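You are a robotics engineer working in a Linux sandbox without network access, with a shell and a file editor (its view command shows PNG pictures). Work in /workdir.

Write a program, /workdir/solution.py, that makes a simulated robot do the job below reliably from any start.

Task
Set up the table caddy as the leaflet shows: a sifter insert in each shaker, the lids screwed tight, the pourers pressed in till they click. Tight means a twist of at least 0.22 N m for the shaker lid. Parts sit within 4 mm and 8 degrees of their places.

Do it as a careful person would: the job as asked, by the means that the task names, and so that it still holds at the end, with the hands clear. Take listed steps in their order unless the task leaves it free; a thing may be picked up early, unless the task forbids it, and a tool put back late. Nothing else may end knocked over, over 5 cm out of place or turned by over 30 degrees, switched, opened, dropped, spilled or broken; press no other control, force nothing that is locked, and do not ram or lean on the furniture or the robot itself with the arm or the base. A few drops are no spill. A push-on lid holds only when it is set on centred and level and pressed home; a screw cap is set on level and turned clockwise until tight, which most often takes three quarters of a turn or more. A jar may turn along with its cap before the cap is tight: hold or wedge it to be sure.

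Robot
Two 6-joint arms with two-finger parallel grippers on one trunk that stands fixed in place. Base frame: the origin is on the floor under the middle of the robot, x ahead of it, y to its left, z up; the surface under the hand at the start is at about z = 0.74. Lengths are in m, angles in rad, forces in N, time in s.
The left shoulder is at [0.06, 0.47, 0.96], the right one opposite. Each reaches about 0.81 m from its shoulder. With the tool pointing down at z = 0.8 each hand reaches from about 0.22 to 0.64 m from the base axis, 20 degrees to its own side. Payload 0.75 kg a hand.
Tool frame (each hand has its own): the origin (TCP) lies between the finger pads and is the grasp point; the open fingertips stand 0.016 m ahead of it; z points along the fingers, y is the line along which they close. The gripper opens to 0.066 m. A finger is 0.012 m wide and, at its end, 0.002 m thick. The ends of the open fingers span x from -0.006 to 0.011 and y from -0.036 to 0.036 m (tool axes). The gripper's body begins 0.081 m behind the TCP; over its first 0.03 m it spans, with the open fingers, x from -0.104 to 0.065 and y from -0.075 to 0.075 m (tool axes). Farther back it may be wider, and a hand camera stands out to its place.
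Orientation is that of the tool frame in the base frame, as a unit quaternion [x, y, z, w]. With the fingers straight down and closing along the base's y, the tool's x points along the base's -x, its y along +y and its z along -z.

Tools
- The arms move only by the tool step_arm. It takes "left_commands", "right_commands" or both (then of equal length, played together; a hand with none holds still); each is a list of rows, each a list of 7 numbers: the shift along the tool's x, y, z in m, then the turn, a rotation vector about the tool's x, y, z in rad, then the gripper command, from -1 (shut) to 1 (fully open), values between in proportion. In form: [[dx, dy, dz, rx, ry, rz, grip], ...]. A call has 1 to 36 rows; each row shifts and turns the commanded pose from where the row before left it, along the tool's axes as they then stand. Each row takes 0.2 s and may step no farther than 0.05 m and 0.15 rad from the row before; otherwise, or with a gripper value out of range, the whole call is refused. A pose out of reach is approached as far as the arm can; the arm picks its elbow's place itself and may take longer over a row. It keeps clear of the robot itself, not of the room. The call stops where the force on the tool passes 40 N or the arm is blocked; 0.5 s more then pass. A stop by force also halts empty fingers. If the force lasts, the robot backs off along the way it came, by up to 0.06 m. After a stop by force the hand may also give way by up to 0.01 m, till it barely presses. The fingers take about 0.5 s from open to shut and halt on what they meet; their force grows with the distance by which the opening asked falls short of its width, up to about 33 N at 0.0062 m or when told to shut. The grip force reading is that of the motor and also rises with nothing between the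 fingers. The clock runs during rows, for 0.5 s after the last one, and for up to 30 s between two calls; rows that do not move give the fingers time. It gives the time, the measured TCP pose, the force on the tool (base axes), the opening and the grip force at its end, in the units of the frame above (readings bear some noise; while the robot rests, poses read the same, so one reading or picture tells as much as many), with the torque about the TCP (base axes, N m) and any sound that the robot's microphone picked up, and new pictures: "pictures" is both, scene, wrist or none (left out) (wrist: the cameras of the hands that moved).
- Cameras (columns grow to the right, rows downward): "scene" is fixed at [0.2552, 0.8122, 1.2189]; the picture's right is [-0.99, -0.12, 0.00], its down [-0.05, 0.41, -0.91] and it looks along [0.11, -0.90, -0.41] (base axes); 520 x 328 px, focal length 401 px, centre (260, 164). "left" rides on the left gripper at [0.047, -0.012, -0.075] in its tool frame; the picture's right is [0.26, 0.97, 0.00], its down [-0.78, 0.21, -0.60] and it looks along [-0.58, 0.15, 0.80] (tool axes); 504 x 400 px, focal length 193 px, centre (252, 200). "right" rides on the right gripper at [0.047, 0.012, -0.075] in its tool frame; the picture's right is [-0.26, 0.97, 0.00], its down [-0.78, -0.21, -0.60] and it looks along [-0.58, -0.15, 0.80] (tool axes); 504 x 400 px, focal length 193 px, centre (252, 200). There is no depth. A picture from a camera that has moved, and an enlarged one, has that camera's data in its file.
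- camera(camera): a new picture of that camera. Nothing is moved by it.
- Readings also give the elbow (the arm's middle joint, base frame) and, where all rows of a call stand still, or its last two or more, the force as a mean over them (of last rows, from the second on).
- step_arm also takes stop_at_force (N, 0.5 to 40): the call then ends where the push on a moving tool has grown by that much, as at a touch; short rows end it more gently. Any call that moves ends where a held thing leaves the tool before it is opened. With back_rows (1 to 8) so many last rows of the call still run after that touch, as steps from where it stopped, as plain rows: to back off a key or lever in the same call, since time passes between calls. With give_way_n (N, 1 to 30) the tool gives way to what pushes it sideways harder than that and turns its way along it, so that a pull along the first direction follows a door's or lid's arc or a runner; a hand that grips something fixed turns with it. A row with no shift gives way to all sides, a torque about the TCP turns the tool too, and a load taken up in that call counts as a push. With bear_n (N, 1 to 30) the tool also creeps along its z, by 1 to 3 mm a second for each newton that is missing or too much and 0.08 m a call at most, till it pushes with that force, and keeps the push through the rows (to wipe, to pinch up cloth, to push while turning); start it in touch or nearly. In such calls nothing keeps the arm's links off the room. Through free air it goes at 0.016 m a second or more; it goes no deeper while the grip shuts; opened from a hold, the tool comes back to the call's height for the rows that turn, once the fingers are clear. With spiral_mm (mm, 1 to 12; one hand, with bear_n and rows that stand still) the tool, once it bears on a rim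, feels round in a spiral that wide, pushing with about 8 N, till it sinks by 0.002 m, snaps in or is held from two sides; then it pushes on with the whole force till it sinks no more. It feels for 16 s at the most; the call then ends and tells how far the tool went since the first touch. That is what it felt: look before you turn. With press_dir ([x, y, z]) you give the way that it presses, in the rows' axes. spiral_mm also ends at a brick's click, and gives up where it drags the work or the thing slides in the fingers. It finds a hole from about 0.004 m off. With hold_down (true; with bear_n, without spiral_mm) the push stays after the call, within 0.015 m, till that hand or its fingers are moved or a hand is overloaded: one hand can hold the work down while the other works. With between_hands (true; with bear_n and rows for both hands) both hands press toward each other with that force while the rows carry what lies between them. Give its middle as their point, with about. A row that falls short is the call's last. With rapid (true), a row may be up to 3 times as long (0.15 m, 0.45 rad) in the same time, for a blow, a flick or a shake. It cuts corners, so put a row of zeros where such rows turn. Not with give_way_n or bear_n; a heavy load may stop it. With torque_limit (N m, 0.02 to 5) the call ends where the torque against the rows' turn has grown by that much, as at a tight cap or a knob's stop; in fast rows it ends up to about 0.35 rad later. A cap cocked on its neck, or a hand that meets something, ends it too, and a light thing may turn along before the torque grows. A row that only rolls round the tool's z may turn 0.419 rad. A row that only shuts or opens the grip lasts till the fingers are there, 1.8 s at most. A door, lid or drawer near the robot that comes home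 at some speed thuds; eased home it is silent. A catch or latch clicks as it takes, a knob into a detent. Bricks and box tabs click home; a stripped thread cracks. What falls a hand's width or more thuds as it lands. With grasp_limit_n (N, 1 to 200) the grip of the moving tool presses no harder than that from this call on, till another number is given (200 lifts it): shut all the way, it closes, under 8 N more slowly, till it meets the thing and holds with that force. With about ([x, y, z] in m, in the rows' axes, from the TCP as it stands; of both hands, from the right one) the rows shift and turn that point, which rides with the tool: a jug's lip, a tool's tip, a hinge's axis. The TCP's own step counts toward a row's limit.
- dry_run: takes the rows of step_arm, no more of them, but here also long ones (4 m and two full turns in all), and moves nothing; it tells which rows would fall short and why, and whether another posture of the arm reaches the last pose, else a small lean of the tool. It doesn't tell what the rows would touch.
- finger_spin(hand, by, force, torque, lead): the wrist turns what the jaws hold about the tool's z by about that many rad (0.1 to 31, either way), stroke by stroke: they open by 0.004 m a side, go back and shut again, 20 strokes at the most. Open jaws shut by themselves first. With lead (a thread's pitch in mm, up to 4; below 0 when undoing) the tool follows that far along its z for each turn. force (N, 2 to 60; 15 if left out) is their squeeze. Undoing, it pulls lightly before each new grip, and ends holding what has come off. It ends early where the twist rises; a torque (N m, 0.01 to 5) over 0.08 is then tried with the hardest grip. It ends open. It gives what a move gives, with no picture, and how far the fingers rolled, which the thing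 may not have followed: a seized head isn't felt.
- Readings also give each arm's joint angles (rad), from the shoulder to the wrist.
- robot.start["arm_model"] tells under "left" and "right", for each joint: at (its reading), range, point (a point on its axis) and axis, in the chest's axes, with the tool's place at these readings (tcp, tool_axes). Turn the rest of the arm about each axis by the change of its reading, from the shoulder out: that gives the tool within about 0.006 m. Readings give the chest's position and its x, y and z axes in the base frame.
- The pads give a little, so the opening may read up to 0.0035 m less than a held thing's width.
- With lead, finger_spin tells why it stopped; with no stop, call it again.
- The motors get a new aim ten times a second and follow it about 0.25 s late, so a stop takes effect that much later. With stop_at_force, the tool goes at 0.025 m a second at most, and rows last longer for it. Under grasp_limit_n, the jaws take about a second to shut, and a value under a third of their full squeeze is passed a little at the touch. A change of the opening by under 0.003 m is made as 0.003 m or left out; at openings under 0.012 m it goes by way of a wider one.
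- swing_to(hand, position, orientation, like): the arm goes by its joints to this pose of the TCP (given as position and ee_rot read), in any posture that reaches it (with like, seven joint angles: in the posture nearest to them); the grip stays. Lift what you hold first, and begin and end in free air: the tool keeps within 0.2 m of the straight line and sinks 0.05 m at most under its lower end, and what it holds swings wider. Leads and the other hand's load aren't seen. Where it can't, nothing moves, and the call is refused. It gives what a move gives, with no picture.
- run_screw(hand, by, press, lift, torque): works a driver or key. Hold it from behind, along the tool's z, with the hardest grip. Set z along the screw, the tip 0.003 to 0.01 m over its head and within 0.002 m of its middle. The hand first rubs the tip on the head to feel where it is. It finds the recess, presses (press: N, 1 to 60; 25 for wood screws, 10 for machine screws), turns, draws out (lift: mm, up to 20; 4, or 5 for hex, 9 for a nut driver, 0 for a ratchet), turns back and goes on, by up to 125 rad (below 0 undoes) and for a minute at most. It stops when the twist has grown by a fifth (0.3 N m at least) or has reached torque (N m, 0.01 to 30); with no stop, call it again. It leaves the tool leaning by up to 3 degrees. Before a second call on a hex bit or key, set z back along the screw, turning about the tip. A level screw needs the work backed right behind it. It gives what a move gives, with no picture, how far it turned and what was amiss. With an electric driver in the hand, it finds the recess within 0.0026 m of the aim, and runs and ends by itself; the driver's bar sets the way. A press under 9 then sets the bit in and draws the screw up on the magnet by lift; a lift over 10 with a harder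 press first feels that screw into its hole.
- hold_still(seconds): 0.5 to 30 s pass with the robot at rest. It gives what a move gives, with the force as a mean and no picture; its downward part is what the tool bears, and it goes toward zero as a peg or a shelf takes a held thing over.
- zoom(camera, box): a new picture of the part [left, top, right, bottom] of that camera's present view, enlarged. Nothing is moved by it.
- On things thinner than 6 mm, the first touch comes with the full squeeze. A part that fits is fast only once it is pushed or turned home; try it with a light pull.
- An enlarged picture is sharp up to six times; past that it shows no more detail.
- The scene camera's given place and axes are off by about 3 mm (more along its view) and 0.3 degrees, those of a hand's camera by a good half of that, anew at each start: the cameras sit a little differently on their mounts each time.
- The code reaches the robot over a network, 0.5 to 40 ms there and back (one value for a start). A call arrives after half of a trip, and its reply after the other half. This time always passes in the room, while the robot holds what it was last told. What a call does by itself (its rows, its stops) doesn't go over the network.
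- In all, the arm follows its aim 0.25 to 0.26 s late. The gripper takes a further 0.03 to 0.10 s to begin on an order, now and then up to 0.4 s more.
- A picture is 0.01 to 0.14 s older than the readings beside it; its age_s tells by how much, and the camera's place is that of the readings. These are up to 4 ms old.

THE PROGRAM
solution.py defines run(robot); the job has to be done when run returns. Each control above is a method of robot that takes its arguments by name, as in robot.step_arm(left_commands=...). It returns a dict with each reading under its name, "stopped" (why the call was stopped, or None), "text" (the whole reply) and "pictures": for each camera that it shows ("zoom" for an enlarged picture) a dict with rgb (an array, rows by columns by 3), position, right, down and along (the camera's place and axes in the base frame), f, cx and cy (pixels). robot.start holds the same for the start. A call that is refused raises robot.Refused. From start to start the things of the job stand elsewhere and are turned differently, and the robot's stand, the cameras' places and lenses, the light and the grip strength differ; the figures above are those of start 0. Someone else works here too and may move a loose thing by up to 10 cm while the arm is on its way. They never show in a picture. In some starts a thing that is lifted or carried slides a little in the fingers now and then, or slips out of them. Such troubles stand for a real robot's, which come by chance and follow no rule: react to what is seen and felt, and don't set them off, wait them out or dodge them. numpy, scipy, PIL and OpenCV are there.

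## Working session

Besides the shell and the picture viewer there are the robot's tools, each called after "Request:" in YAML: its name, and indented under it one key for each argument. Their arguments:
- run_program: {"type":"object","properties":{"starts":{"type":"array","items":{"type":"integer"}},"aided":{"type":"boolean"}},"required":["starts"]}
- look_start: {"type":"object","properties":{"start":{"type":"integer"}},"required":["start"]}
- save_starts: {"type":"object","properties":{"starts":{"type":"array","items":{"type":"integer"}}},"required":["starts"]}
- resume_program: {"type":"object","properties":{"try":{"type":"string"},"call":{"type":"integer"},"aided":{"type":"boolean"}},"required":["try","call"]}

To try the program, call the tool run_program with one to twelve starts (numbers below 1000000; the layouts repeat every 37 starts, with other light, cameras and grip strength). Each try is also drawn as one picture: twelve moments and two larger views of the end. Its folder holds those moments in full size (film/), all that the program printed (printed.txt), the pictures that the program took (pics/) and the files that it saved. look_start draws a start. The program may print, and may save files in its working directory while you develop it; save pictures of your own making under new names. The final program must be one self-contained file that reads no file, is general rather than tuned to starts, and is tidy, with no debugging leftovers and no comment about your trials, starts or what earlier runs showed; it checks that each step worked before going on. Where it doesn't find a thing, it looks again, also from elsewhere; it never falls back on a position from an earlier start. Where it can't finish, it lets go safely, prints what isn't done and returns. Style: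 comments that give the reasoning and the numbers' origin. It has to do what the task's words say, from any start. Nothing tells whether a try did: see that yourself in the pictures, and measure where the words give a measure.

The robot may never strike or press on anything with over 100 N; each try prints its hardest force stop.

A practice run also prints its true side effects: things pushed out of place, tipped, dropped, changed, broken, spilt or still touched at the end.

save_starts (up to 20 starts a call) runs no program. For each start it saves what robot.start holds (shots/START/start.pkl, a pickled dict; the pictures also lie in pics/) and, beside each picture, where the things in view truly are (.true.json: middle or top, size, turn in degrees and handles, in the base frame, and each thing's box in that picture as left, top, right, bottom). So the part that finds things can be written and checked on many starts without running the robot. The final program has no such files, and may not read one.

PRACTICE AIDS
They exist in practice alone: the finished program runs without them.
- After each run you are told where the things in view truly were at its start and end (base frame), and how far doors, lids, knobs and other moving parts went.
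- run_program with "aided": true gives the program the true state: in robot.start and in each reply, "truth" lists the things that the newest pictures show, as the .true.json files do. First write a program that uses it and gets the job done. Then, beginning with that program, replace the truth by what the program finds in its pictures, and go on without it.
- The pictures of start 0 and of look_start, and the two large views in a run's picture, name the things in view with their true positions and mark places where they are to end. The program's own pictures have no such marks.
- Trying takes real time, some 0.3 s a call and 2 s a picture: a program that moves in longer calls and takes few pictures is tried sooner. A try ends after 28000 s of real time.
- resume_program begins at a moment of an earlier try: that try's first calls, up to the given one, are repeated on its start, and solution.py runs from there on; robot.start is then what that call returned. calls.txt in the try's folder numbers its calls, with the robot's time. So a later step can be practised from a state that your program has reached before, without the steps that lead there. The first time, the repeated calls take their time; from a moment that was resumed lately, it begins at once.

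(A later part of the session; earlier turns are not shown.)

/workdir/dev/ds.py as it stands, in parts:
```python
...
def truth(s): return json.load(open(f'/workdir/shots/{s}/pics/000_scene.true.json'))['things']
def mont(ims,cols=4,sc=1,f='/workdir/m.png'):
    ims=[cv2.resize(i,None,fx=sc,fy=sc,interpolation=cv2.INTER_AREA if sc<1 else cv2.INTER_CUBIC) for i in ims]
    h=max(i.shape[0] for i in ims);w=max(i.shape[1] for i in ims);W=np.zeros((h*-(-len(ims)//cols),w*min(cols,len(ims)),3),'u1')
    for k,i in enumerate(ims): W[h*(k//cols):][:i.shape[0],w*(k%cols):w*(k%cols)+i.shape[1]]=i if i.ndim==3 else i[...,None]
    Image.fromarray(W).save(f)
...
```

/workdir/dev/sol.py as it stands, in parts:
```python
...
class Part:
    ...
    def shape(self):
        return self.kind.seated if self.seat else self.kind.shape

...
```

```bash
cd /workdir; grep -v " way \| ck " runs/037_start46/log.txt | head -150 | cut -c1-150
```

```text
164 109 found 20 []
164 109 LEG chilli flakes left 0.04 0.045 0.044 0.3 [0.548 0.253 0.794] chilli flakes [0.434 0.031 0.762]
168 136 confirm chilli flakes 0.7314 [-0.3 -0.6 -0.7 0.0 0.0 0.4]
171 139 confirm chilli flakes 0.716 [0.7 -0.4 -0.5 0.0 -0.0 -1.0]
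173 141 at [0.4 0.2 0.4 -0.0 0.3 -0.1]
175 143 grip 0.0443 0.045 [1.7 -0.4 0.4 -0.0 -0.0 -0.1]
180 149 held 0.8108 [-0.1 0.5 0.3 -0.6 0.3 0.1] 0.0443
181 149 caddy 0.8332 [-0.4 1.2 0.8 -0.2 -0.2 -0.4]
183 152  dip [0.8 -0.3 1.1 -0.3 -0.1 0.2]
185 155  up [-0.8 -0.3 -6.2]
186 156  in [-0.1 0.7 -12.6] [-4.5, 5.0, 2.0]
187 157  in [-0.3 0.7 -20.5] [-6.5, 7.1, 4.2]
193 162 caddy 0.4407 [0.3 -0.7 -0.6 -0.3 -0.2 0.5]
194 162 SEATED chilli flakes chilli flakes 0.7354 [-1.0 -0.2 -0.2 0.9 -0.5 0.6]
194 162 LEG oregano left 0.168 0.045 0.044 0.45 [0.536 0.161 0.794] oregano [0.434 -0.038 0.762]
197 166 confirm oregano 0.6769 [1.8 -0.6 -1.4 0.0 0.0 1.8]
200 169 confirm oregano 0.6951 [0.4 1.4 0.6 0.0 -0.0 -2.6]
202 171 at [0.8 -0.2 -0.7 -0.1 0.3 -0.1]
204 174 grip 0.0443 0.045 [1.3 -0.7 -0.5 -0.2 0.0 -0.3]
209 180 held 0.6926 [-0.2 -0.3 -1.5 -0.2 0.2 -0.3] 0.0443
210 180 caddy 0.7892 [-0.8 0.7 0.7 -0.1 -0.4 0.2]
212 182  dip [0.0 -0.2 -1.2 0.1 0.1 0.1]
214 185  up [-1.5 0.8 -8.2]
215 186  in [0.3 -1.1 -12.0] [0.5, -0.6, 2.7]
216 187  in [-0.2 0.0 -19.4] [-0.3, 1.0, 6.7]
222 192 caddy 0.519 [-1.0 1.7 0.8 -0.2 -0.2 -0.2]
223 192 SEATED oregano oregano 0.6276 [-0.0 -0.5 0.2 0.8 -0.7 1.5]
223 192 LEG cheese left 1.943 0.038 0.071 0.6 [0.488 0.323 0.793] cheese [0.431 -0.106 0.762]
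227 201 confirm cheese 0.5961 [-0.2 2.3 -1.1 -0.0 -0.0 -1.0]
230 204 confirm cheese 0.5658 [-0.2 0.2 -0.1 -0.0 0.0 0.3]
232 206 at [-0.4 -0.6 -0.1 -0.2 0.1 -0.1]
234 209 grip 0.0359 0.038 [0.0 -0.1 0.2 0.0 -0.0 -0.3]
240 218 held 0.7602 [0.9 0.1 -1.6 0.1 0.6 -0.3] 0.0359
241 218 caddy 0.6614 [0.0 0.3 1.2 -0.2 -0.0 -0.2]
243 221  dip [1.0 1.0 0.3 -0.2 -0.2 -0.1]
245 224  up [-1.3 2.2 -9.0]
246 225  in [-0.6 1.1 -13.2] [-8.7, 11.2, 1.9]
247 226  in [0.3 -0.3 -17.9] [0.5, -0.6, 6.7]
253 231 caddy 0.7143 [-0.3 -0.1 1.2 -0.2 0.1 0.1]
254 231 SEATED cheese cheese 0.83 [-0.0 -2.5 -1.0 0.5 1.2 -1.1]
254 231 LEG salt left 10.05 0.045 0.032 1.95 [0.672 0.242 0.762] None [0.419 0.141 0.776]
257 235 confirm salt 0.5821 [0.5 -1.1 -0.8 -0.0 -0.0 1.9]
260 238 confirm salt 0.5505 [-1.1 -1.4 1.2 0.0 -0.0 2.9]
262 240 at [-0.0 -0.2 -0.8 -0.0 0.2 0.2]
264 243 grip 0.0445 0.045 [0.6 -1.4 -0.7 0.1 -0.2 -0.2]
269 250 held 0.5155 [-1.0 0.1 -0.2 -0.6 -2.1 1.1] 0.0445
271 252 down [0.1 -0.4 1.3 -0.1 -0.0 -0.3]
277 258 confirm salt 0.6156 [0.3 -0.0 0.8 -0.0 0.0 -0.7]
277 258 LEG salt right 3.353 0.045 0.032 0.9 [0.386 0.121 0.777] salt [0.431 -0.176 0.762]
284 282 confirm salt 0.7408 [-1.0 -1.3 -2.0 0.0 0.0 -1.8]
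287 284 confirm salt 0.7764 [0.4 0.1 -0.5 0.0 -0.0 0.0]
289 286 at [0.2 0.1 -1.1 0.1 0.1 -0.2]
291 289 grip 0.0443 0.045 [0.5 0.2 -1.1 0.0 -0.0 -0.3]
298 305 held 0.7104 [5.5 -0.5 -5.7 -0.1 8.1 -0.3] 0.0443
299 305 caddy 0.904 [-0.5 -1.3 -0.9 -0.1 -0.1 -0.2]
301 308  dip [0.1 -0.2 -0.3 -0.2 -0.1 0.1]
303 311  up [0.1 -4.3 -6.0]
304 312  in [-0.3 -0.6 -6.3] [-12.1, -6.5, 13.2]
305 313  in [-0.4 -0.3 -15.9] [-13.6, -7.3, 13.3]
311 318 caddy 0.8312 [0.0 0.0 0.0 0.0 0.0 0.0]
312 318 SEATED salt salt 0.7625 [1.3 -0.3 4.9 3.9 1.1 -0.3]
312 318 LEG insert left 0.04 0.036 0.01077 0.3 [0.467 0.118 0.761] chilli flakes [0.433 0.033 0.833]
317 331 confirm insert 0.8413 [0.3 1.0 2.4 0.0 0.0 0.0]
320 333 confirm insert 0.8379 [-0.0 -0.0 -0.2 0.0 0.0 0.0]
322 336 at [-0.7 1.1 -1.8 0.3 0.3 0.1]
324 338 grip 0.0347 0.036 [0.0 -0.3 -1.8 -0.2 0.2 0.2]
329 343 held 0.4345 [-2.1 -0.4 1.4 -0.4 -1.5 0.1] 0.0347
330 343 caddy 0.7056 [-0.1 1.3 -0.2 -0.3 -0.3 0.3]
332 345  dip [0.5 -0.4 -0.1 -0.0 -0.3 0.0]
334 348  up [-0.3 0.7 -4.5]
335 349  in [-0.3 -0.8 -4.2] [-11.0, 9.8, 6.5]
341 353 caddy 0.6538 [-0.5 0.1 0.8 -0.2 -0.0 0.0]
342 353 SEATED insert chilli flakes 0.869 [-1.1 2.6 4.3 0.7 -0.9 0.0]
342 353 LEG insert left 0.16 0.036 0.01161 0.45 [0.447 0.259 0.761] oregano [0.432 -0.036 0.833]
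345 359 confirm insert 0.726 [-1.6 -0.8 1.9 0.0 -0.0 0.0]
348 361 confirm insert 0.7827 [0.0 0.1 -0.4 0.0 -0.0 0.0]
350 364 at [0.1 -0.2 -0.1 -0.0 0.0 0.1]
352 366 grip 0.0347 0.036 [1.5 -1.0 0.2 -0.3 -0.3 0.1]
357 374 held 0.7562 [0.1 -0.1 3.3 -0.0 -1.7 -0.0] 0.0345
358 374 caddy 0.7185 [0.1 -0.1 0.4 0.1 -0.1 0.0]
360 376  dip [-0.8 -0.9 -0.2 -0.2 0.2 -0.4]
362 379  up [-0.1 -0.1 -5.5]
363 380  in [0.2 -1.3 -5.0] [-10.0, 13.6, 4.6]
369 384 caddy 0.7169 [-0.3 0.2 1.6 0.1 0.1 0.1]
370 384 SEATED insert oregano 0.877 [-1.3 2.8 4.0 0.7 -1.1 -0.0]
370 384 LEG insert left 0.4291 0.036 0.01239 0.6 [0.319 0.243 0.761] cheese [0.431 -0.106 0.833]
373 388 confirm insert 0.7194 [0.6 0.7 0.8 -0.0 0.0 -0.0]
376 391 confirm insert 0.7238 [-0.0 0.1 0.0 -0.0 0.0 -0.0]
378 393 at [0.7 -0.5 0.0 0.1 -0.0 -0.1]
380 396 grip 0.0345 0.036 [0.4 -0.9 -0.4 -0.1 -0.1 0.1]
385 403 held 0.6786 [-0.2 -0.3 0.5 -0.1 -1.0 0.1] 0.0345
386 403 caddy 0.725 [-0.2 -0.3 1.9 0.1 0.3 -0.0]
388 406  dip [-0.4 -0.8 1.5 0.1 0.0 -0.0]
390 409  up [-0.7 0.4 -4.7]
391 409  in [0.4 -0.5 -4.5] [-10.2, 13.8, 3.9]
397 414 caddy 0.7244 [0.3 -0.2 2.1 0.2 0.4 0.2]
398 414 SEATED insert cheese 0.7971 [-2.0 2.7 2.7 0.0 -2.0 0.0]
398 414 LEG insert left 3.776 0.036 0.0142 1.05 [0.618 0.181 0.755] salt [0.431 -0.176 0.833]
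401 418 confirm insert 0.5783 [0.9 -0.1 -0.4 -0.3 -1.7 0.2]
404 420 confirm insert 0.6369 [0.0 0.1 0.0 0.2 0.1 0.2]
406 423 at [0.2 -0.2 -0.7 0.3 -0.1 0.0]
408 425 grip 0.0347 0.036 [0.8 -0.8 -0.4 0.1 -0.2 0.1]
414 440 held 0.351 [0.3 0.1 -3.5 0.1 2.5 -0.1] 0.0347
415 440 caddy 0.5342 [3.6 -1.6 0.6 0.1 0.3 0.3]
417 442  dip [-1.8 -2.7 4.0 -0.3 -0.1 -0.5]
419 445  up [-1.2 -2.4 2.3]
420 446  in [0.8 -2.7 2.7] [-5.0, 12.3, 10.6]
423 449 held 0.4324 [-2.1 0.2 3.4 -0.4 -5.1 0.6] 0.0347
424 449 caddy 0.3618 [-1.5 1.6 2.2 0.4 -0.2 0.1]
426 452  dip [-0.1 -0.5 1.9 -0.1 0.0 -0.2]
428 454  up [-0.0 -0.7 -1.7]
429 455  in [1.0 -1.5 -0.8] [-6.1, 14.9, 7.9]
432 458 held 0.4613 [-0.1 0.5 1.5 -0.3 -0.3 0.5] 0.0347
433 458 caddy 0.5891 [0.4 -0.7 1.8 0.1 0.4 0.1]
435 460  dip [-0.2 -0.2 -0.7 -0.3 0.6 0.2]
437 463  up [0.2 -0.1 -1.7]
438 464  in [1.6 -1.3 -1.7] [-5.8, 15.7, 6.8]
439 466 TROUBLE Mishap('the insert does not go in')
443 473 held 0.2785 [-2.4 -1.0 -1.8 0.0 6.1 -0.1] 0.0347
445 475 down [3.0 -0.5 2.9 -0.5 0.0 0.5]
451 480 confirm insert 0.4257 [1.4 -1.6 -1.0 -0.0 0.0 0.0]
451 480 LEG insert left 3.079 0.036 0.0142 1.05 [0.402 0.284 0.759] salt [0.433 -0.176 0.833]
454 482 confirm insert 0.376 [0.1 4.5 0.5 -0.0 0.0 0.0]
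457 485 confirm insert 0.4304 [-2.0 0.0 0.7 -0.0 -0.0 0.0]
459 487 at [3.1 0.3 1.6 -0.1 -0.4 -0.4]
461 489 grip 0.0347 0.036 [5.1 -0.2 1.2 -0.1 -0.5 0.1]
467 508 held 0.5092 [-0.0 0.2 2.3 -0.0 -1.4 0.0] 0.0347
468 508 caddy 0.6122 [0.5 -0.5 1.9 0.2 0.5 -0.3]
470 510  dip [0.1 0.2 -0.3 0.2 0.2 -0.2]
472 513  up [-0.2 0.4 -4.0]
473 514  in [0.5 -0.8 -4.1] [-6.6, 13.9, 7.5]
479 519 caddy 0.7357 [-0.1 0.4 1.8 0.0 0.4 0.2]
480 519 SEATED insert salt 0.7889 [-1.7 1.7 0.7 -0.8 -2.1 -0.0]
480 519 LEG lid left 0.04 0.046 0.012 0.3 [0.389 0.192 0.763] chilli flakes [0.431 0.034 0.835]
485 532 confirm lid 0.8152 [1.8 0.1 -1.7 0.0 -0.0 -0.0]
488 534 confirm lid 0.8523 [-0.1 -0.0 0.5 -0.0 -0.0 -0.0]
490 536 at [0.4 -0.4 0.3 -0.1 0.1 -0.1]
492 539 grip 0.044 0.046 [2.4 -1.0 0.6 -0.2 -0.1 0.1]
497 546 held 0.7778 [0.4 -0.3 -1.2 0.5 -1.7 -0.2] 0.044
498 546 caddy 0.7325 [1.4 0.6 1.0 -0.3 -0.1 -0.8]
500 548  dip [0.5 -0.4 -0.2 0.1 0.1 -0.1]
502 551  up [1.2 -1.0 -6.1]
503 552  in [0.8 -2.7 -6.6] [0.8, -0.5, 7.9]
509 556 caddy 0.6694 [0.0 0.2 1.5 -0.4 0.2 0.1]
510 556 SEATED lid chilli flakes 0.7102 [-0.0 -1.4 -3.2 2.5 -0.1 0.0]
510 556 twist left 2.356 -0.9004
514 566 caddy 0.7787 [0.3 -0.1 1.6 -0.1 0.4 0.0]
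518 578  stroke 2.349 2.349 0 0.0444 [-0.1 -1.0 -0.8 0.4 0.4 -0.0] 0.15 None
522 595  stroke 2.359 4.708 0 0.0443 [1.1 -0.3 -1.6 0.0 0.1 -0.0] 0.15 None
526 610  stroke 2.348 7.056 0 0.0442 [0.6 -0.8 -1.1 0.3 0.2 -0.0] 0.2 None
```

```bash
cd /workdir; grep -v " way \| ck " runs/037_start46/log.txt | tail -n +151 | egrep -v "  dip|  up| at | grip " | cut -c1-130 | awk 'NR<75 || (NR>105)' | head -150
```

```text
530 628  stroke 2.35 9.406 0 0.0441 [0.8 -0.3 -1.5 0.1 -0.1 0.0] 0.17 None
534 646  stroke 2.352 11.76 0 0.0441 [0.2 -0.7 -1.8 0.2 -0.0 -0.0] 0.22 None
538 658 !! step_arm stopped in row 18 (left hand): the torque grew by the amount asked; the commanded pose is now the measured one
538 658  stroke 1.082 12.84 1 0.0438 [0.7 1.1 -1.3 -0.3 0.7 -0.0] 0 stopped in row 18 (left hand): the torque grew by the amount a
542 664 !! step_arm stopped in row 3 (left hand): the torque grew by the amount asked; the commanded pose is now the measured one 
542 664  stroke 0.02582 12.87 2 0.0438 [-1.2 1.0 4.5 -1.1 -0.4 0.0] -0.1 stopped in row 3 (left hand): the torque grew by the amou
546 668 caddy 0.7127 [0.6 0.0 1.4 -0.2 0.5 -0.1]
547 668 TIGHT 12.87 2 0.7179 [3.1 1.9 -2.0 -0.8 -1.3 -0.0]
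547 668 LEG lid left 0.16 0.046 0.012 0.45 [0.288 0.152 0.762] oregano [0.431 -0.036 0.835]
552 684 confirm lid 0.7267 [-2.0 -0.4 -0.5 -0.0 0.0 -0.0]
555 687 confirm lid 0.7725 [0.2 0.2 0.5 -0.0 0.0 0.0]
564 699 held 0.6768 [1.7 -0.4 -4.1 -0.0 1.6 0.0] 0.0439
565 699 caddy 0.6537 [0.5 0.1 1.8 -0.3 0.2 0.6]
570 705  in [0.6 -0.9 -5.9] [-6.7, 7.7, 7.9]
576 710 caddy 0.6718 [0.1 1.3 2.0 -0.0 0.2 -0.5]
577 710 SEATED lid oregano 0.7252 [2.6 -1.0 -1.3 -5.5 2.6 0.0]
577 710 twist right 2.356 -0.9004
581 719 caddy 0.6141 [0.5 -0.5 1.1 -0.4 0.0 -0.4]
585 732  stroke 2.347 2.347 0 0.0453 [-0.7 -0.2 1.0 -0.4 -0.1 -0.0] 0.11 None
589 749  stroke 2.339 4.686 0 0.0437 [-1.3 0.4 -0.6 -0.3 0.2 0.0] 0.16 None
593 766  stroke 2.345 7.031 0 0.0437 [-1.9 1.3 -1.0 -0.2 0.1 0.0] 0.12 None
597 782  stroke 2.346 9.377 0 0.0437 [-1.1 0.8 -1.4 -0.6 -0.1 0.0] 0.18 None
601 800  stroke 2.349 11.73 0 0.0438 [-1.9 0.4 -1.3 -0.2 -0.2 -0.0] 0.15 None
605 816  stroke 2.343 14.07 0 0.0439 [-1.8 0.7 -2.0 -0.5 -0.4 -0.0] 0.17 None
609 829 !! step_arm stopped in row 18 (right hand): the torque grew by the amount asked; the commanded pose is now the measured on
609 829  stroke 1.054 15.12 1 0.0438 [-1.2 -0.3 -2.0 -0.6 -0.6 -0.0] 0.04 stopped in row 18 (right hand): the torque grew by the a
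613 835 !! step_arm stopped in row 3 (right hand): the torque grew by the amount asked; the commanded pose is now the measured one
613 835  stroke 0.03382 15.16 2 0.0442 [-0.6 -2.2 4.4 0.4 -0.5 0.0] -0.11 stopped in row 3 (right hand): the torque grew by the am
617 839 caddy 0.5651 [0.4 0.2 2.7 -0.4 0.5 0.0]
618 839 TIGHT 15.16 2 0.7679 [-1.1 3.1 -2.6 1.9 0.7 -0.0]
618 839 LEG lid right 0.2 0.046 0.012 -0 [0.325 -0.047 0.764] cheese [0.431 -0.106 0.835]
624 851 confirm lid 0.8438 [0.5 0.2 -3.5 0.0 0.0 0.0]
627 854 confirm lid 0.8634 [0.2 -0.3 -0.6 -0.0 -0.0 0.0]
636 868 held 0.3844 [-0.8 0.7 -1.9 0.3 -10.7 -0.0] 0.0438
637 868 caddy 0.6327 [-0.1 0.1 -0.7 0.1 -0.4 0.4]
642 875  in [1.1 1.1 -9.0] [2.6, 1.9, 7.6]
648 880 caddy 0.6639 [0.1 0.2 0.2 0.1 -0.2 -0.2]
649 880 SEATED lid cheese 0.8271 [-0.9 0.0 -3.1 0.8 -0.6 0.0]
649 880 twist right 2.356 -0.9553
652 888 caddy 0.6945 [-0.1 0.7 -0.3 -0.3 -0.3 -0.1]
656 900  stroke 2.354 2.354 0 0.0437 [-1.0 -0.0 -1.0 -0.0 0.0 -0.0] 0.02 None
660 917  stroke 2.354 4.708 0 0.0438 [-1.8 0.5 -2.0 -0.1 0.0 -0.0] 0.07 None
664 933  stroke 2.354 7.062 0 0.0438 [-1.3 0.2 -2.6 0.1 0.0 0.0] 0.03 None
668 949  stroke 2.356 9.418 0 0.0438 [-1.8 0.4 -2.4 -0.0 0.0 -0.0] 0.07 None
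672 965  stroke 2.353 11.77 0 0.0438 [-1.7 0.2 -2.4 0.3 0.1 0.0] 0.04 None
676 977 !! step_arm stopped in row 17 (right hand): the torque grew by the amount asked; the commanded pose is now the measured on
676 977  stroke 1.01 12.78 1 0.0438 [-1.8 -0.2 -1.8 -0.6 -0.2 -0.0] 0 stopped in row 17 (right hand): the torque grew by the amoun
680 983 !! step_arm stopped in row 3 (right hand): the torque grew by the amount asked; the commanded pose is now the measured one
680 983  stroke 0.01807 12.8 2 0.0444 [-1.0 -0.6 3.1 0.5 -0.3 0.0] -0.09 stopped in row 3 (right hand): the torque grew by the amo
684 986 caddy 0.6226 [-0.3 0.5 0.1 -0.2 -0.2 -0.0]
685 986 TIGHT 12.8 2 0.674 [-2.0 1.7 -2.9 0.5 1.4 0.0]
685 986 LEG lid left 4.144 0.046 0.012 0.9 [0.321 0.344 0.763] salt [0.431 -0.175 0.835]
690 997 confirm lid 0.74 [-1.7 -1.7 0.5 0.0 0.0 -0.0]
693 1000 confirm lid 0.8202 [0.3 0.6 0.5 0.0 0.0 -0.0]
703 1014 held 0.587 [-0.1 -0.0 0.4 -0.0 -1.1 0.0] 0.0444
704 1014 caddy 0.4852 [0.6 0.0 2.6 -0.5 -0.1 1.3]
709 1020  in [0.5 -0.9 -5.4] [10.5, -18.5, -0.1]
715 1024 caddy 0.61 [0.5 1.0 1.9 -0.5 0.1 -0.8]
716 1024 SEATED lid salt 0.7502 [0.7 0.0 1.7 -9.7 -3.1 0.0]
716 1024 twist right 2.356 -0.9553
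721 1040 caddy 0.6739 [0.0 -0.5 0.8 -0.1 0.6 -0.4]
725 1052  stroke 2.345 2.345 0 0.0437 [-1.6 -0.6 -1.7 -0.4 0.6 -0.0] 0.15 None
729 1068  stroke 2.347 4.692 0 0.0438 [-1.2 0.4 -0.7 -0.1 0.4 -0.0] 0.11 None
733 1083  stroke 2.348 7.04 0 0.0438 [-1.7 0.3 -0.9 0.1 0.2 0.0] 0.17 None
737 1098  stroke 2.348 9.388 0 0.0438 [-1.9 -0.1 -1.4 -0.0 0.1 0.0] 0.12 None
741 1114  stroke 2.346 11.73 0 0.0439 [-1.0 -0.4 -0.8 0.1 0.5 0.0] 0.16 None
745 1125 !! step_arm stopped in row 19 (right hand): the torque grew by the amount asked; the commanded pose is now the measured o
745 1125  stroke 1.11 12.84 1 0.0439 [-1.7 1.9 -1.3 -1.3 0.2 -0.0] -0.02 stopped in row 19 (right hand): the torque grew by the am
749 1131 !! step_arm stopped in row 3 (right hand): the torque grew by the amount asked; the commanded pose is now the measured on
749 1131  stroke 0.01067 12.85 2 0.0443 [-3.6 0.2 2.5 -0.4 -1.3 0.0] 0.06 stopped in row 3 (right hand): the torque grew by the am
753 1135 caddy 0.6189 [0.1 0.0 -0.6 0.0 0.1 0.1]
754 1135 TIGHT 12.85 2 0.693 [0.6 1.5 -3.3 1.4 1.8 0.0]
754 1135 LEG toothpicks right 2.249 0.03 0.035 0.3 [0.289 -0.422 0.786] toothpicks [0.493 -0.177 0.762]
758 1142 confirm toothpicks 0.5063 [-1.3 -0.4 -0.4 -0.0 -0.0 -0.0]
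1937 2190 LEG card right 0.04 0.002 0.075 0.3 [0.449 -0.403 0.804] card [0.537 -0.177 0.762]
1940 2194 confirm card 0 [0.0 0.0 0.0 0.0 0.0 0.0]
2129 2359 found 20 []
2129 2359 TROUBLE Mishap('the card has moved')
2129 2359 LEG card right 0.04 0.002 0.075 0.3 [0.448 -0.402 0.805] card [0.537 -0.177 0.762]
2132 2363 confirm card 0 [0.0 0.0 0.0 0.0 0.0 0.0]
2321 2528 found 20 []
2321 2528 TROUBLE Mishap('the card has moved')
2321 2528 LEG vinegar right 0.04 0.045 0.073 0.3 [0.289 -0.177 0.817] vinegar [0.503 -0.106 0.762]
2324 2533 confirm vinegar 0.6716 [0.1 -0.5 0.5 -0.0 0.0 -0.6]
2327 2536 confirm vinegar 0.6748 [0.0 -0.2 0.3 -0.0 0.0 0.4]
2337 2550 held 0.6693 [2.7 -2.2 1.2 0.4 2.8 -0.4] 0.0445
2338 2550 caddy 0.6482 [-0.2 -1.2 -0.1 0.2 -0.3 0.4]
2343 2557  in [-0.2 -0.4 -8.8] [6.1, 4.7, 3.5]
2344 2558  in [0.2 -0.5 -17.2] [3.1, 3.0, 5.7]
2350 2563 caddy 0.6024 [0.2 0.6 -0.0 0.3 -0.4 0.0]
2351 2563 SEATED vinegar vinegar 0.6985 [-0.2 -0.3 2.2 -1.0 1.1 -0.3]
2351 2563 LEG olive oil right 1.921 0.0244 0.113 0.6 [0.328 -0.489 0.816] olive oil [0.504 0.033 0.762]
2354 2569 confirm olive oil 0.6307 [-1.1 -0.6 -1.0 0.0 -0.0 -0.6]
2357 2572 confirm olive oil 0.6559 [-0.3 -0.1 -0.1 0.0 0.0 -0.0]
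2367 2586 held 0.4451 [-5.8 -0.4 8.4 -0.2 -5.1 0.5] 0.0229
2368 2586 caddy 0.7416 [0.4 0.3 0.1 -0.0 -0.1 -0.1]
2373 2593  in [-1.3 -1.5 -15.2] [17.2, 19.6, -1.8]
2374 2594  in [-0.1 -0.3 -15.5] [-8.6, -10.8, 3.7]
2380 2599 caddy 0.5637 [-0.5 0.2 0.8 -0.1 0.0 0.0]
2381 2599 SEATED olive oil olive oil 0.5727 [2.1 1.8 -1.0 -0.3 -0.7 -1.2]
2381 2599 LEG chilli oil right 9.603 0.045 0.018 1.95 [0.692 -0.375 0.763] None [0.325 0.084 0.776]
2384 2604 confirm chilli oil 0.5642 [-3.1 -0.9 3.1 0.0 -0.0 0.4]
2387 2606 confirm chilli oil 0.54 [-0.3 -0.2 0.1 0.0 -0.0 0.0]
2397 2625 held 0.7334 [-1.3 -0.5 0.0 0.0 4.7 -0.3] 0.0445
2399 2628 down [-1.9 1.2 0.4 0.6 -0.1 0.4]
2405 2632 confirm chilli oil 0.7333 [-1.0 -0.9 0.2 0.0 -0.0 0.4]
2405 2632 LEG chilli oil left 2.243 0.0244 0.113 1.05 [0.352 0.137 0.777] chilli oil [0.504 -0.037 0.762]
2411 2650 confirm chilli oil 0.4883 [0.5 1.6 -2.0 -0.0 0.0 -0.1]
2414 2652 confirm chilli oil 0.5175 [-0.1 -0.2 -0.3 -0.0 0.0 0.2]
2420 2660 !! step_arm stopped in row 4 (left hand): the held thing left the tool; the commanded pose is now the measured one None
2420 2660 TROUBLE Stopped('stopped in row 4 (left hand): the held thing left the tool; the commanded pose is now the measured one'
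2444 2692 LEG chilli oil left 2.243 0.0244 0.113 1.05 [0.327 0.162 0.775] chilli oil [0.504 -0.037 0.762]
2448 2701 confirm chilli oil 0.4341 [-0.6 -0.9 -0.7 -0.0 0.0 0.1]
2451 2704 confirm chilli oil 0.4849 [-0.2 -0.6 0.1 -0.0 0.0 0.2]
2461 2721 held 0.727 [-3.6 0.8 8.7 0.4 -5.8 0.6] 0.0235
2462 2721 caddy 0.5744 [0.8 2.5 1.2 -0.1 -0.1 -1.7]
2467 2728  in [-0.1 0.4 -16.4] [-9.1, 15.9, 0.6]
2468 2729  in [1.5 0.0 -19.0] [0.6, -1.6, 5.4]
2474 2734 caddy 0.3384 [4.1 0.2 0.3 -0.3 0.2 2.3]
2475 2734 SEATED chilli oil chilli oil 0.6402 [0.9 0.9 -1.0 2.9 -0.4 6.3]
2475 2734 LEG pourer right 1.54 0.0242 0.024 0.3 [0.373 -0.283 0.792] vinegar [0.509 -0.104 0.866]
2480 2752 confirm pourer 0.6008 [1.3 -1.7 2.2 0.0 -0.0 0.1]
2483 2754 confirm pourer 0.6105 [0.2 -0.4 0.2 0.0 -0.0 -0.3]
2491 2762 TROUBLE Mishap('the fingers missed the pourer')
2491 2762 LEG pourer right 0.9487 0.0242 0.024 0.3 [0.375 -0.285 0.795] vinegar [0.509 -0.104 0.866]
2494 2765 confirm pourer 0.655 [-1.7 -0.2 0.5 0.0 0.0 -0.0]
2497 2768 confirm pourer 0.6785 [-0.1 0.2 -0.9 -0.0 0.0 -3.3]
2505 2776 TROUBLE Mishap('the fingers missed the pourer')
2505 2776 LEG pourer right 0.9495 0.0242 0.024 -0.3 [0.373 -0.285 0.794] vinegar [0.509 -0.104 0.866]
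2508 2782 confirm pourer 0.7136 [1.2 2.0 2.4 -0.0 -0.0 1.3]
2511 2785 confirm pourer 0.81 [-0.3 0.3 1.7 -0.0 -0.0 4.3]
2519 2793 TROUBLE Mishap('the fingers missed the pourer')
2519 2793 LEG pourer right 1.663 0.0242 0.024 0.3 [0.373 -0.353 0.792] vinegar [0.509 -0.104 0.866]
2522 2800 confirm pourer 0.6458 [1.0 -1.7 2.2 -0.0 0.0 -1.0]
2525 2802 confirm pourer 0.6471 [0.1 -0.6 0.7 -0.0 0.0 -3.8]
2533 2810 TROUBLE Mishap('the fingers missed the pourer')
2533 2810 LEG pourer right 1.284 0.0242 0.024 -0.3 [0.374 -0.355 0.795] vinegar [0.509 -0.104 0.866]
2536 2816 confirm pourer 0.7377 [-0.1 3.0 1.9 -0.0 0.0 -2.8]
2539 2819 confirm pourer 0.7898 [-0.6 -0.2 1.3 -0.0 0.0 -8.1]
2547 2828 TROUBLE Mishap('the fingers missed the pourer')
2547 2828 LEG pourer right 1.743 0.0242 0.024 0.6 [0.374 -0.283 0.798] chilli oil [0.509 -0.034 0.866]
2551 2836 confirm pourer 0.6048 [5.4 -1.2 -2.3 -0.0 -0.0 -0.3]
2554 2838 confirm pourer 0.6404 [-1.6 0.4 -1.9 -0.0 0.0 -0.7]
2562 2846 TROUBLE Mishap('the fingers missed the pourer')
2562 2846 LEG pourer right 2.003 0.0242 0.024 -0.45 [0.373 -0.352 0.798] vinegar [0.509 -0.104 0.866]
2566 2853 confirm pourer 0.7602 [1.5 0.6 1.9 -0.0 0.0 1.2]
2569 2856 confirm pourer 0.8411 [-0.9 -0.1 -0.9 -0.0 0.0 0.3]
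2577 2864 TROUBLE Mishap('the fingers missed the pourer')
2577 2864 LEG pourer right 2.24 0.0242 0.024 -0.3 [0.372 -0.423 0.791] vinegar [0.509 -0.104 0.866]
2580 2867 confirm pourer 0.7143 [0.0 0.7 2.8 0.0 0.0 -0.8]
```

```bash
cd /workdir; grep " grip .* 0.0242" runs/037_start46/log.txt | head -8 | cut -c1-90; grep " grip .* 0.0242" runs/037_start71/log.txt | head -4 | cut -c1-90;  sed -n '/^2483/,/^2492/p' runs/037_start46/calls.txt | cut -c1-200; ls runs/037_start46/pics | tail -3; grep -n "confirm card" runs/037_start46/log.txt | head -2; egrep "^5(1[0-9]) " runs/037_start46/calls.txt | head; head -c 600 runs/037_start46/calls.txt;  egrep "SEATED|held|!!" runs/037_start71/log.txt | grep -v torque | cut -c1-100 | head -60
```

```text
2487 2758 grip 0.0155 0.0242 [-0.9 0.5 0.1 0.2 0.2 -0.1]
2501 2772 grip 0.0155 0.0242 [-0.1 -0.4 0.2 -0.1 0.0 -0.1]
2515 2789 grip 0.0047 0.0242 [-1.3 -0.5 1.0 -0.0 0.0 -0.1]
2529 2807 grip 0.0154 0.0242 [-0.2 -0.5 -0.1 0.0 -0.1 0.1]
2543 2823 grip 0.0153 0.0242 [-1.5 0.5 -0.6 -0.1 0.3 0.0]
2558 2842 grip 0.0143 0.0242 [0.0 -0.1 -1.0 0.2 -0.3 -0.2]
2573 2860 grip 0.004 0.0242 [-1.0 2.0 1.5 0.4 -0.1 0.3]
2587 2873 grip 0.0155 0.0242 [-0.0 0.7 -0.1 0.3 -0.1 0.1]
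2704 2900 grip 0.0163 0.0242 [-0.4 0.8 0.5 -0.0 0.1 -0.3]
2718 2913 grip 0.0165 0.0242 [-1.5 3.5 -0.3 0.2 -0.1 0.2]
2732 2927 grip 0.0163 0.0242 [1.0 0.4 0.3 -0.2 -0.4 0.0]
2746 2945 grip 0.0045 0.0242 [2.4 -1.7 2.8 -0.1 0.3 -0.8]
2483 2753.9 s zoom
2484 2755.1 s step_arm
2485 2756.2 s step_arm
2486 2757.2 s step_arm
2487 2758.2 s hold_still
2488 2759.0 s step_arm
2489 2760.1 s step_arm
2490 2761.0 s step_arm
2491 2762.1 s step_arm
2492 2764.4 s step_arm
998_zoom.png
999_zoom.json
999_zoom.png
349:788 1178 confirm card 0 [0.0 0.0 0.0 0.0 0.0 0.0]
393:980 1348 confirm card 0 [0.0 0.0 0.0 0.0 0.0 0.0]
510 556.6 s zoom
511 564.5 s step_arm
512 565.4 s step_arm
513 566.4 s hold_still
514 566.5 s camera
515 567.9 s step_arm
516 569.2 s step_arm
517 570.7 s step_arm
518 578.4 s step_arm
519 579.8 s step_arm
1 0.8 s swing_to
2 2.7 s step_arm
3 3.5 s swing_to
4 6.2 s step_arm
5 7.3 s hold_still
6 7.3 s camera
7 7.3 s zoom
8 7.4 s zoom
9 9.2 s step_arm
10 10.2 s hold_still
11 10.2 s camera
12 10.3 s zoom
13 10.3 s zoom
14 12.1 s step_arm
15 13.1 s hold_still
16 13.2 s camera
17 13.2 s zoom
18 13.3 s zoom
19 14.8 s step_arm
20 15.9 s hold_still
21 15.9 s camera
22 15.9 s zoom
23 16.0 s zoom
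24 18.2 s step_arm
25 19.2 s hold_still
26 19.2 s camera
27 19.3 s zoom
28 19.3 s zoom
29 21.1 s step_arm
30 22.1 s hold_still
31 22.2 s camera
32 22.2 s zoom
33 22.3 s zoom
34 24.2 s step_arm
35 25.3 s hold_still180 148 held 0.7954 [-1.2 -0.6 0.6 -0.6 0.5 0.3] 0.0445
194 161 SEATED chilli flakes chilli flakes 0.6287 [0.7 0.4 0.9 -2.6 -1.4 1.9]
210 181 held 0.6105 [-2.3 -0.2 -0.1 -0.8 0.2 -0.4] 0.0445
224 194 SEATED oregano oregano 0.5911 [0.1 -0.9 -0.8 0.4 -0.0 0.4]
240 222 held 0.6938 [-0.7 0.2 -1.3 -0.6 0.0 0.1] 0.0445
249 231 held 0.7299 [5.2 -0.7 -5.9 0.2 8.6 -0.1] 0.0445
263 244 SEATED salt salt 0.6666 [-0.4 3.0 -0.9 -0.2 -0.2 0.5]
278 267 held 0.6426 [0.1 -0.0 -3.2 0.6 -0.6 0.3] 0.0445
306 309 held 0.8136 [-3.9 -0.9 7.4 -0.2 -5.2 -0.2] 0.0364
320 322 SEATED cheese cheese 0.7106 [0.4 -2.9 -0.9 1.0 0.1 1.6]
336 342 held 0.6764 [-4.2 -1.3 2.7 0.1 -1.1 -0.0] 0.0347
349 353 SEATED insert chilli flakes 0.8404 [-0.0 2.5 2.9 -1.5 -0.1 0.0]
364 371 held 0.6604 [-1.4 -1.5 4.6 -0.0 1.0 0.0] 0.0347
377 383 SEATED insert oregano 0.8335 [-0.5 1.5 2.5 -1.1 -0.4 0.0]
406 414 held 0.6505 [-3.0 -1.6 2.4 -0.2 -0.1 0.1] 0.0347
419 425 SEATED insert cheese 0.7883 [-0.8 2.5 2.5 -1.1 -1.2 -0.0]
460 475 held 0.2223 [-5.1 -0.5 -4.3 -0.2 8.8 0.3] 0.0348
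469 485 held 0.2036 [-0.6 -0.2 1.4 -0.0 0.4 0.1] 0.0348
478 494 held 0.1763 [-1.8 -0.4 1.0 -0.1 -1.6 0.1] 0.0347
490 509 held 0.2049 [-1.4 -0.6 -0.9 -0.1 1.5 0.1] 0.0347
514 538 held 0.6294 [-1.8 -1.5 0.8 -0.1 -0.4 0.1] 0.0348
527 550 SEATED insert salt 0.7298 [-1.1 1.2 1.8 -0.9 -0.6 -0.0]
543 566 held 0.7509 [0.3 -1.1 -2.9 -0.2 1.2 0.0] 0.0442
556 578 SEATED lid chilli flakes 0.7518 [-0.0 -2.2 -3.4 2.5 -0.0 -0.0]
608 703 held 0.6854 [-1.9 -0.9 0.4 -0.2 -3.8 0.1] 0.0444
621 715 SEATED lid oregano 0.7765 [-0.6 -2.6 -4.4 -0.7 -0.9 -0.0]
674 844 held 0.6583 [-2.4 -0.7 0.3 0.1 -3.7 -0.0] 0.0442
683 852 held 0.6781 [-0.2 -0.5 0.2 -0.3 -0.3 0.2] 0.0442
692 861 held 0.6695 [0.2 0.1 -0.0 -0.2 -0.7 0.1] 0.0442
703 875 held 0.8038 [0.1 1.2 0.3 -0.5 0.2 0.2] 0.0442
729 904 held 0.8065 [0.1 0.0 -0.7 0.0 -1.5 0.0] 0.0441
742 915 SEATED lid cheese 0.8091 [-0.1 -0.9 -3.7 -0.2 -1.8 0.0]
770 1018 !! step_arm stopped in row 33 (right hand): the held thing left the tool; the commanded pos
770 1018  stroke 2.079 13.81 1 0.0439 [-12.0 10.9 0.6 0.3 0.8 0.0] -0.07 stopped in row 33 (right ha
774 1031 !! step_arm stopped in row 18 (right hand): the held thing left the tool; the commanded pos
774 1031  stroke 1.117 14.93 2 0.0444 [4.6 -6.9 1.2 -0.0 0.5 0.0] -0.09 stopped in row 18 (right han
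797 1056 held 0.8044 [-1.7 -1.0 -1.6 -0.2 -2.3 0.0] 0.0445
821 1078 held 0.8196 [-0.9 -0.5 -0.8 -0.2 -2.0 0.0] 0.0445
842 1098 held 0.814 [-2.3 -0.5 -0.6 -0.4 -2.5 0.1] 0.0442
863 1117 held 0.8303 [-0.7 -0.4 0.8 0.2 -1.4 -0.0] 0.0445
884 1137 held 0.8051 [-0.1 -0.9 0.3 -0.2 -2.6 0.0] 0.0439
907 1162 held 0.8108 [0.7 -0.5 -0.2 -0.2 -1.4 0.0] 0.0445
931 1193 held 0.6887 [-1.0 0.1 0.1 -0.0 -1.2 -0.0] 0.0445
944 1204 SEATED lid salt 0.8305 [-0.2 -0.1 -2.1 -1.3 1.0 -0.0]
996 1335 held 0.5269 [2.3 0.1 3.1 -0.4 7.6 0.1] 0.0286
1010 1348 SEATED toothpicks toothpicks 0.5206 [-0.8 -0.6 4.4 -0.1 -1.3 -0.0]
2578 2727 held 0.726 [2.7 -0.5 -2.8 0.2 3.0 -0.1] 0.0447
2592 2740 SEATED vinegar vinegar 0.7297 [0.8 0.1 2.2 -1.9 1.5 -2.0]
2610 2767 held 0.7547 [-0.2 0.9 0.2 -0.4 -0.1 0.4] 0.0236
2619 2776 held 0.696 [4.2 -0.9 -8.3 -0.4 4.7 -0.4] 0.0234
2633 2789 SEATED olive oil olive oil 0.5412 [-0.7 -0.8 1.9 0.4 0.6 -2.6]
2651 2824 held 0.6107 [-0.2 -0.3 -2.0 -0.3 3.0 0.9] 0.0447
2678 2865 held 0.7727 [1.1 -0.3 -2.1 -0.3 0.2 -0.1] 0.0237
2692 2877 SEATED chilli oil chilli oil 0.7671 [0.9 -0.9 -0.3 -1.1 0.0 -0.8]
```

```bash
cd /workdir; grep -v " way \| ck " runs/037_start73/log.txt | awk '($1>=254&&$1<=296)||($1>=395&&$1<=536)' | egrep -v " at | grip " | cut -c1-140; echo; grep -v " way \| ck " runs/037_start71/log.txt | awk '($1>=742&&$1<=790)' | cut -c1-120
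```

```text
256 241 confirm salt 0.5991 [-2.7 -2.2 -1.3 -0.0 -0.0 -0.7]
259 243 confirm salt 0.6006 [0.7 -0.0 0.8 -0.0 -0.0 0.4]
269 256 held 0.4888 [2.2 0.1 -6.1 0.6 6.0 0.4] 0.0363
270 256 caddy 0.7884 [0.4 -0.3 -0.2 -0.1 -0.1 -0.1]
272 259  dip [0.8 -0.8 3.0 -0.2 -0.1 -0.1]
274 262  up [0.0 -0.9 1.3]
275 263  in [0.0 -5.0 2.4] [-12.3, 15.7, 13.0]
278 265 held 0.4136 [-0.4 -0.3 0.0 0.7 -0.6 0.0] 0.0363
279 265 caddy 0.7672 [-0.1 0.7 0.6 -0.0 -0.0 0.3]
281 268  dip [-0.2 -0.1 1.6 -0.2 -0.6 -0.1]
283 271  up [-0.359 -0.224 0.369]
284 272  in [0.6 -5.0 1.4] [-11.7, 16.7, 11.2]
287 275 held 0.2183 [6.0 -0.1 -7.0 0.1 8.4 -0.3] 0.0363
288 275 caddy 0.7672 [-0.1 0.1 0.6 0.0 -0.1 -0.1]
290 277  dip [0.3 0.3 0.6 0.0 0.1 0.2]
292 280  up [-1.1 2.7 -2.7]
293 281  in [0.1 -1.4 -2.2] [-7.9, 9.4, 11.9]
294 283 TROUBLE Mishap('the salt does not go in')
397 387 confirm insert 0.4602 [0.7 -0.3 0.7 -1.1 -1.0 -0.0]
400 390 confirm insert 0.5481 [0.1 -0.0 -0.5 -0.3 -0.2 -0.4]
409 401 held 0.4737 [-1.6 1.3 0.3 0.1 8.3 -0.1] 0.0344
410 401 caddy 0.6038 [0.3 -0.9 0.3 0.3 -0.2 -0.1]
412 404  dip [-0.2 -0.3 3.2 -0.4 0.2 0.2]
414 406  up [-0.427 -0.594 0.285]
415 407  in [0.4 -2.8 0.2] [-10.8, 10.7, 9.3]
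418 410 held 0.4675 [-0.1 0.4 0.5 0.1 0.0 -0.1] 0.0344
419 410 caddy 0.5495 [0.7 0.6 1.2 0.3 0.1 0.0]
421 412  dip [1.8 -0.3 4.2 -0.4 -0.3 0.4]
423 415  up [-0.6 -2.1 -1.1]
424 416  in [0.1 -2.5 -1.3] [-9.6, 10.5, 9.0]
427 419 held 0.3634 [-0.4 0.5 0.3 -0.1 -0.0 0.1] 0.0344
428 419 caddy 0.544 [0.0 -0.6 1.2 0.4 0.0 -0.1]
430 422  dip [2.1 -0.7 4.9 -0.6 -0.5 0.1]
432 425  up [-0.169 -0.996 -0.594]
433 425  in [-0.1 -2.9 -1.2] [-9.4, 9.6, 8.4]
434 427 TROUBLE Mishap('the insert does not go in')
438 436 held 0.1212 [-5.1 0.3 -1.4 -0.3 2.7 0.4] 0.0344
440 438 down [2.5 -0.2 3.4 0.3 -0.6 -0.2]
446 443 confirm insert 0.6412 [-1.5 -5.5 0.9 0.0 -0.0 0.0]
446 443 LEG insert left 0.16 0.036 0.01161 0.45 [0.519 0.317 0.761] cheese [0.430 -0.047 0.833]
449 446 confirm insert 0.6273 [-1.0 -2.0 1.9 0.0 -0.0 0.0]
452 448 confirm insert 0.6566 [-0.2 -0.3 0.1 0.0 -0.0 0.0]
461 460 held 0.7106 [1.0 0.7 -0.9 0.1 2.1 -0.1] 0.0347
462 460 caddy 0.7941 [-0.2 -0.3 -0.5 0.2 -0.1 0.2]
464 463  dip [-0.2 -1.0 2.0 -0.4 0.2 -0.2]
466 466  up [0.1 0.4 -1.4]
467 466  in [-0.1 0.1 -1.1] [-14.3, 18.2, 8.7]
470 469 held 0.7014 [-1.1 0.7 1.6 0.0 -1.0 -0.0] 0.0347
471 469 caddy 0.7773 [0.5 -0.1 0.7 0.3 0.4 0.1]
473 472  dip [1.4 0.5 0.1 0.4 -0.4 0.2]
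475 474  up [-0.4 0.7 -3.9]
476 475  in [0.3 -1.0 -3.6] [-9.4, 12.7, 7.5]
482 480 caddy 0.7273 [-0.1 -0.1 1.3 0.1 0.5 0.0]
483 480 SEATED insert cheese 0.7342 [-1.0 2.3 1.8 0.4 -1.8 0.0]
483 480 LEG insert left 1.525 0.036 0.0137 0.9 [0.608 0.333 0.754] salt [0.430 -0.117 0.833]
486 484 confirm insert 0.3759 [0.9 -0.5 -0.3 -0.3 -1.5 0.6]
489 486 confirm insert 0.4564 [-0.2 0.4 0.6 0.2 0.2 -0.0]
498 498 held 0.5731 [-3.5 0.8 0.5 0.3 8.0 -0.4] 0.0347
499 498 caddy 0.4169 [0.7 -0.2 1.4 0.3 -0.1 0.1]
501 500  dip [1.9 -0.4 6.8 -0.5 0.0 0.2]
503 503  up [3.4 -2.0 4.4]
504 504  in [1.5 -3.6 2.5] [-10.4, 10.6, 9.9]
507 507 held 0.309 [-2.2 -0.1 -0.6 -0.1 0.8 0.2] 0.0347
508 507 caddy 0.3023 [-2.0 0.9 2.0 0.0 -0.2 -1.5]
510 509  dip [2.2 -1.4 7.1 -0.8 -0.2 0.2]
512 512  up [3.3 -1.8 4.6]
513 513  in [1.2 -3.5 4.0] [-9.6, 10.1, 11.9]
516 516 held 0.2937 [-1.5 -0.1 1.5 -0.1 0.6 0.3] 0.0347
517 516 caddy 0.2275 [3.0 0.1 1.8 0.2 0.2 2.6]
519 518  dip [0.7 -1.5 9.3 -1.2 0.3 0.1]
521 521  up [1.7 -2.4 6.8]
522 522  in [1.6 -3.5 6.8] [-10.1, 11.6, 12.5]
523 524 TROUBLE Mishap('the insert does not go in')
527 532 held 0.3871 [-5.5 -0.2 -4.7 0.3 0.7 -0.5] 0.0347
533 538 held 0.3991 [2.0 -0.3 -3.2 0.2 0.5 -0.3] 0.0347

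742 915 SEATED lid cheese 0.8091 [-0.1 -0.9 -3.7 -0.2 -1.8 0.0]
742 915 twist right 2.356 -0.9553
746 924 caddy 0.6747 [0.3 0.3 1.2 0.2 0.3 0.4]
750 936  stroke 2.351 2.351 0 0.0442 [-1.8 -1.2 0.5 0.1 -0.0 0.0] 0.14 None
754 952  stroke 2.348 4.7 0 0.0442 [-0.4 -0.2 0.9 -0.3 0.0 0.0] 0.05 None
758 968  stroke 2.342 7.042 0 0.0439 [-1.2 -0.5 0.3 -0.3 0.3 -0.0] 0.14 None
762 985  stroke 2.345 9.386 0 0.0439 [1.6 -1.9 2.3 -0.3 0.4 -0.0] 0.12 None
766 1002  stroke 2.344 11.73 0 0.0439 [0.9 -1.7 1.3 -0.3 0.4 -0.0] 0.11 None
770 1018 !! step_arm stopped in row 33 (right hand): the held thing left the tool; the commanded pose is now the measure
770 1018  stroke 2.079 13.81 1 0.0439 [-12.0 10.9 0.6 0.3 0.8 0.0] -0.07 stopped in row 33 (right hand): the held thing 
774 1031 !! step_arm stopped in row 18 (right hand): the held thing left the tool; the commanded pose is now the measure
774 1031  stroke 1.117 14.93 2 0.0444 [4.6 -6.9 1.2 -0.0 0.5 0.0] -0.09 stopped in row 18 (right hand): the held thing l
778 1035 caddy 0.4196 [6.2 6.5 2.9 -0.9 0.2 1.6]
779 1035 TIGHT 14.93 2 0.1651 [0.8 -0.0 -1.2 -3.3 -4.0 -0.0]
779 1035 LEG lid left 4.613 0.046 0.012 0.3 [0.428 0.274 0.760] None [0.520 0.338 0.754]
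784 1043 confirm lid 0.8764 [-0.0 -0.9 -0.8 0.0 -0.0 -0.0]
784 1043 TROUBLE Mishap('the lid needs another grasp')
784 1043 LEG lid left 4.653 0.046 0.012 0.15 [0.428 0.273 0.760] None [0.517 0.338 0.754]
787 1046 confirm lid 0.8681 [-0.2 -1.2 -0.1 0.0 -0.0 -0.0]
790 1048 confirm lid 0.9101 [-0.2 -0.1 0.3 0.0 -0.0 -0.0]
```

```bash
cd /workdir; cat > dev/sp.py <<'E'
import sys,glob,cv2,numpy as np
# sp.py RUN call call ... -> m.png
def f(run,c): return (glob.glob(f'/workdir/runs/{run}/pics/{int(c):03d}_*.png')+[None])[0]
run=None;L=[]
for a in sys.argv[1:]:
    if 'start' in a: run=a;continue
    im=cv2.imread(f(run,a));cv2.putText(im,a,(4,16),0,.55,(255,0,255),1);L.append(im)
c=min(3,len(L));W=np.zeros((400*-(-len(L)//c),520*c,3),'u1')
for k,im in enumerate(L): W[400*(k//c):][:im.shape[0],520*(k%c):520*(k%c)+im.shape[1]]=im
cv2.imwrite('/workdir/m.png',cv2.resize(W,None,fx=.75,fy=.75,interpolation=cv2.INTER_AREA))
E
python3 dev/sp.py 037_start71 746 778 779 037_start73 269 409 498 499 037_start46 788 414
```

```text
[ WARN:0@0.042] global loadsave.cpp:275 findDecoder imread_(''): can't open/read file: check file path/integrity
[ WARN:0@0.049] global loadsave.cpp:275 findDecoder imread_(''): can't open/read file: check file path/integrity
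[ WARN:0@0.051] global loadsave.cpp:275 findDecoder imread_(''): can't open/read file: check file path/integrity
[ WARN:0@0.053] global loadsave.cpp:275 findDecoder imread_(''): can't open/read file: check file path/integrity
[ WARN:0@0.053] global loadsave.cpp:275 findDecoder imread_(''): can't open/read file: check file path/integrity
[ WARN:0@0.057] global loadsave.cpp:275 findDecoder imread_(''): can't open/read file: check file path/integrity
[ WARN:0@0.057] global loadsave.cpp:275 findDecoder imread_(''): can't open/read file: check file path/integrity
[ WARN:0@0.059] global loadsave.cpp:275 findDecoder imread_(''): can't open/read file: check file path/integrity
[ WARN:0@0.062] global loadsave.cpp:275 findDecoder imread_(''): can't open/read file: check file path/integrity
Traceback (most recent call last):
  File "/workdir/dev/sp.py", line 9, in <module>
    for k,im in enumerate(L): W[400*(k//c):][:im.shape[0],520*(k%c):520*(k%c)+im.shape[1]]=im
                                              ^^^^^^^^
AttributeError: 'NoneType' object has no attribute 'shape'
```

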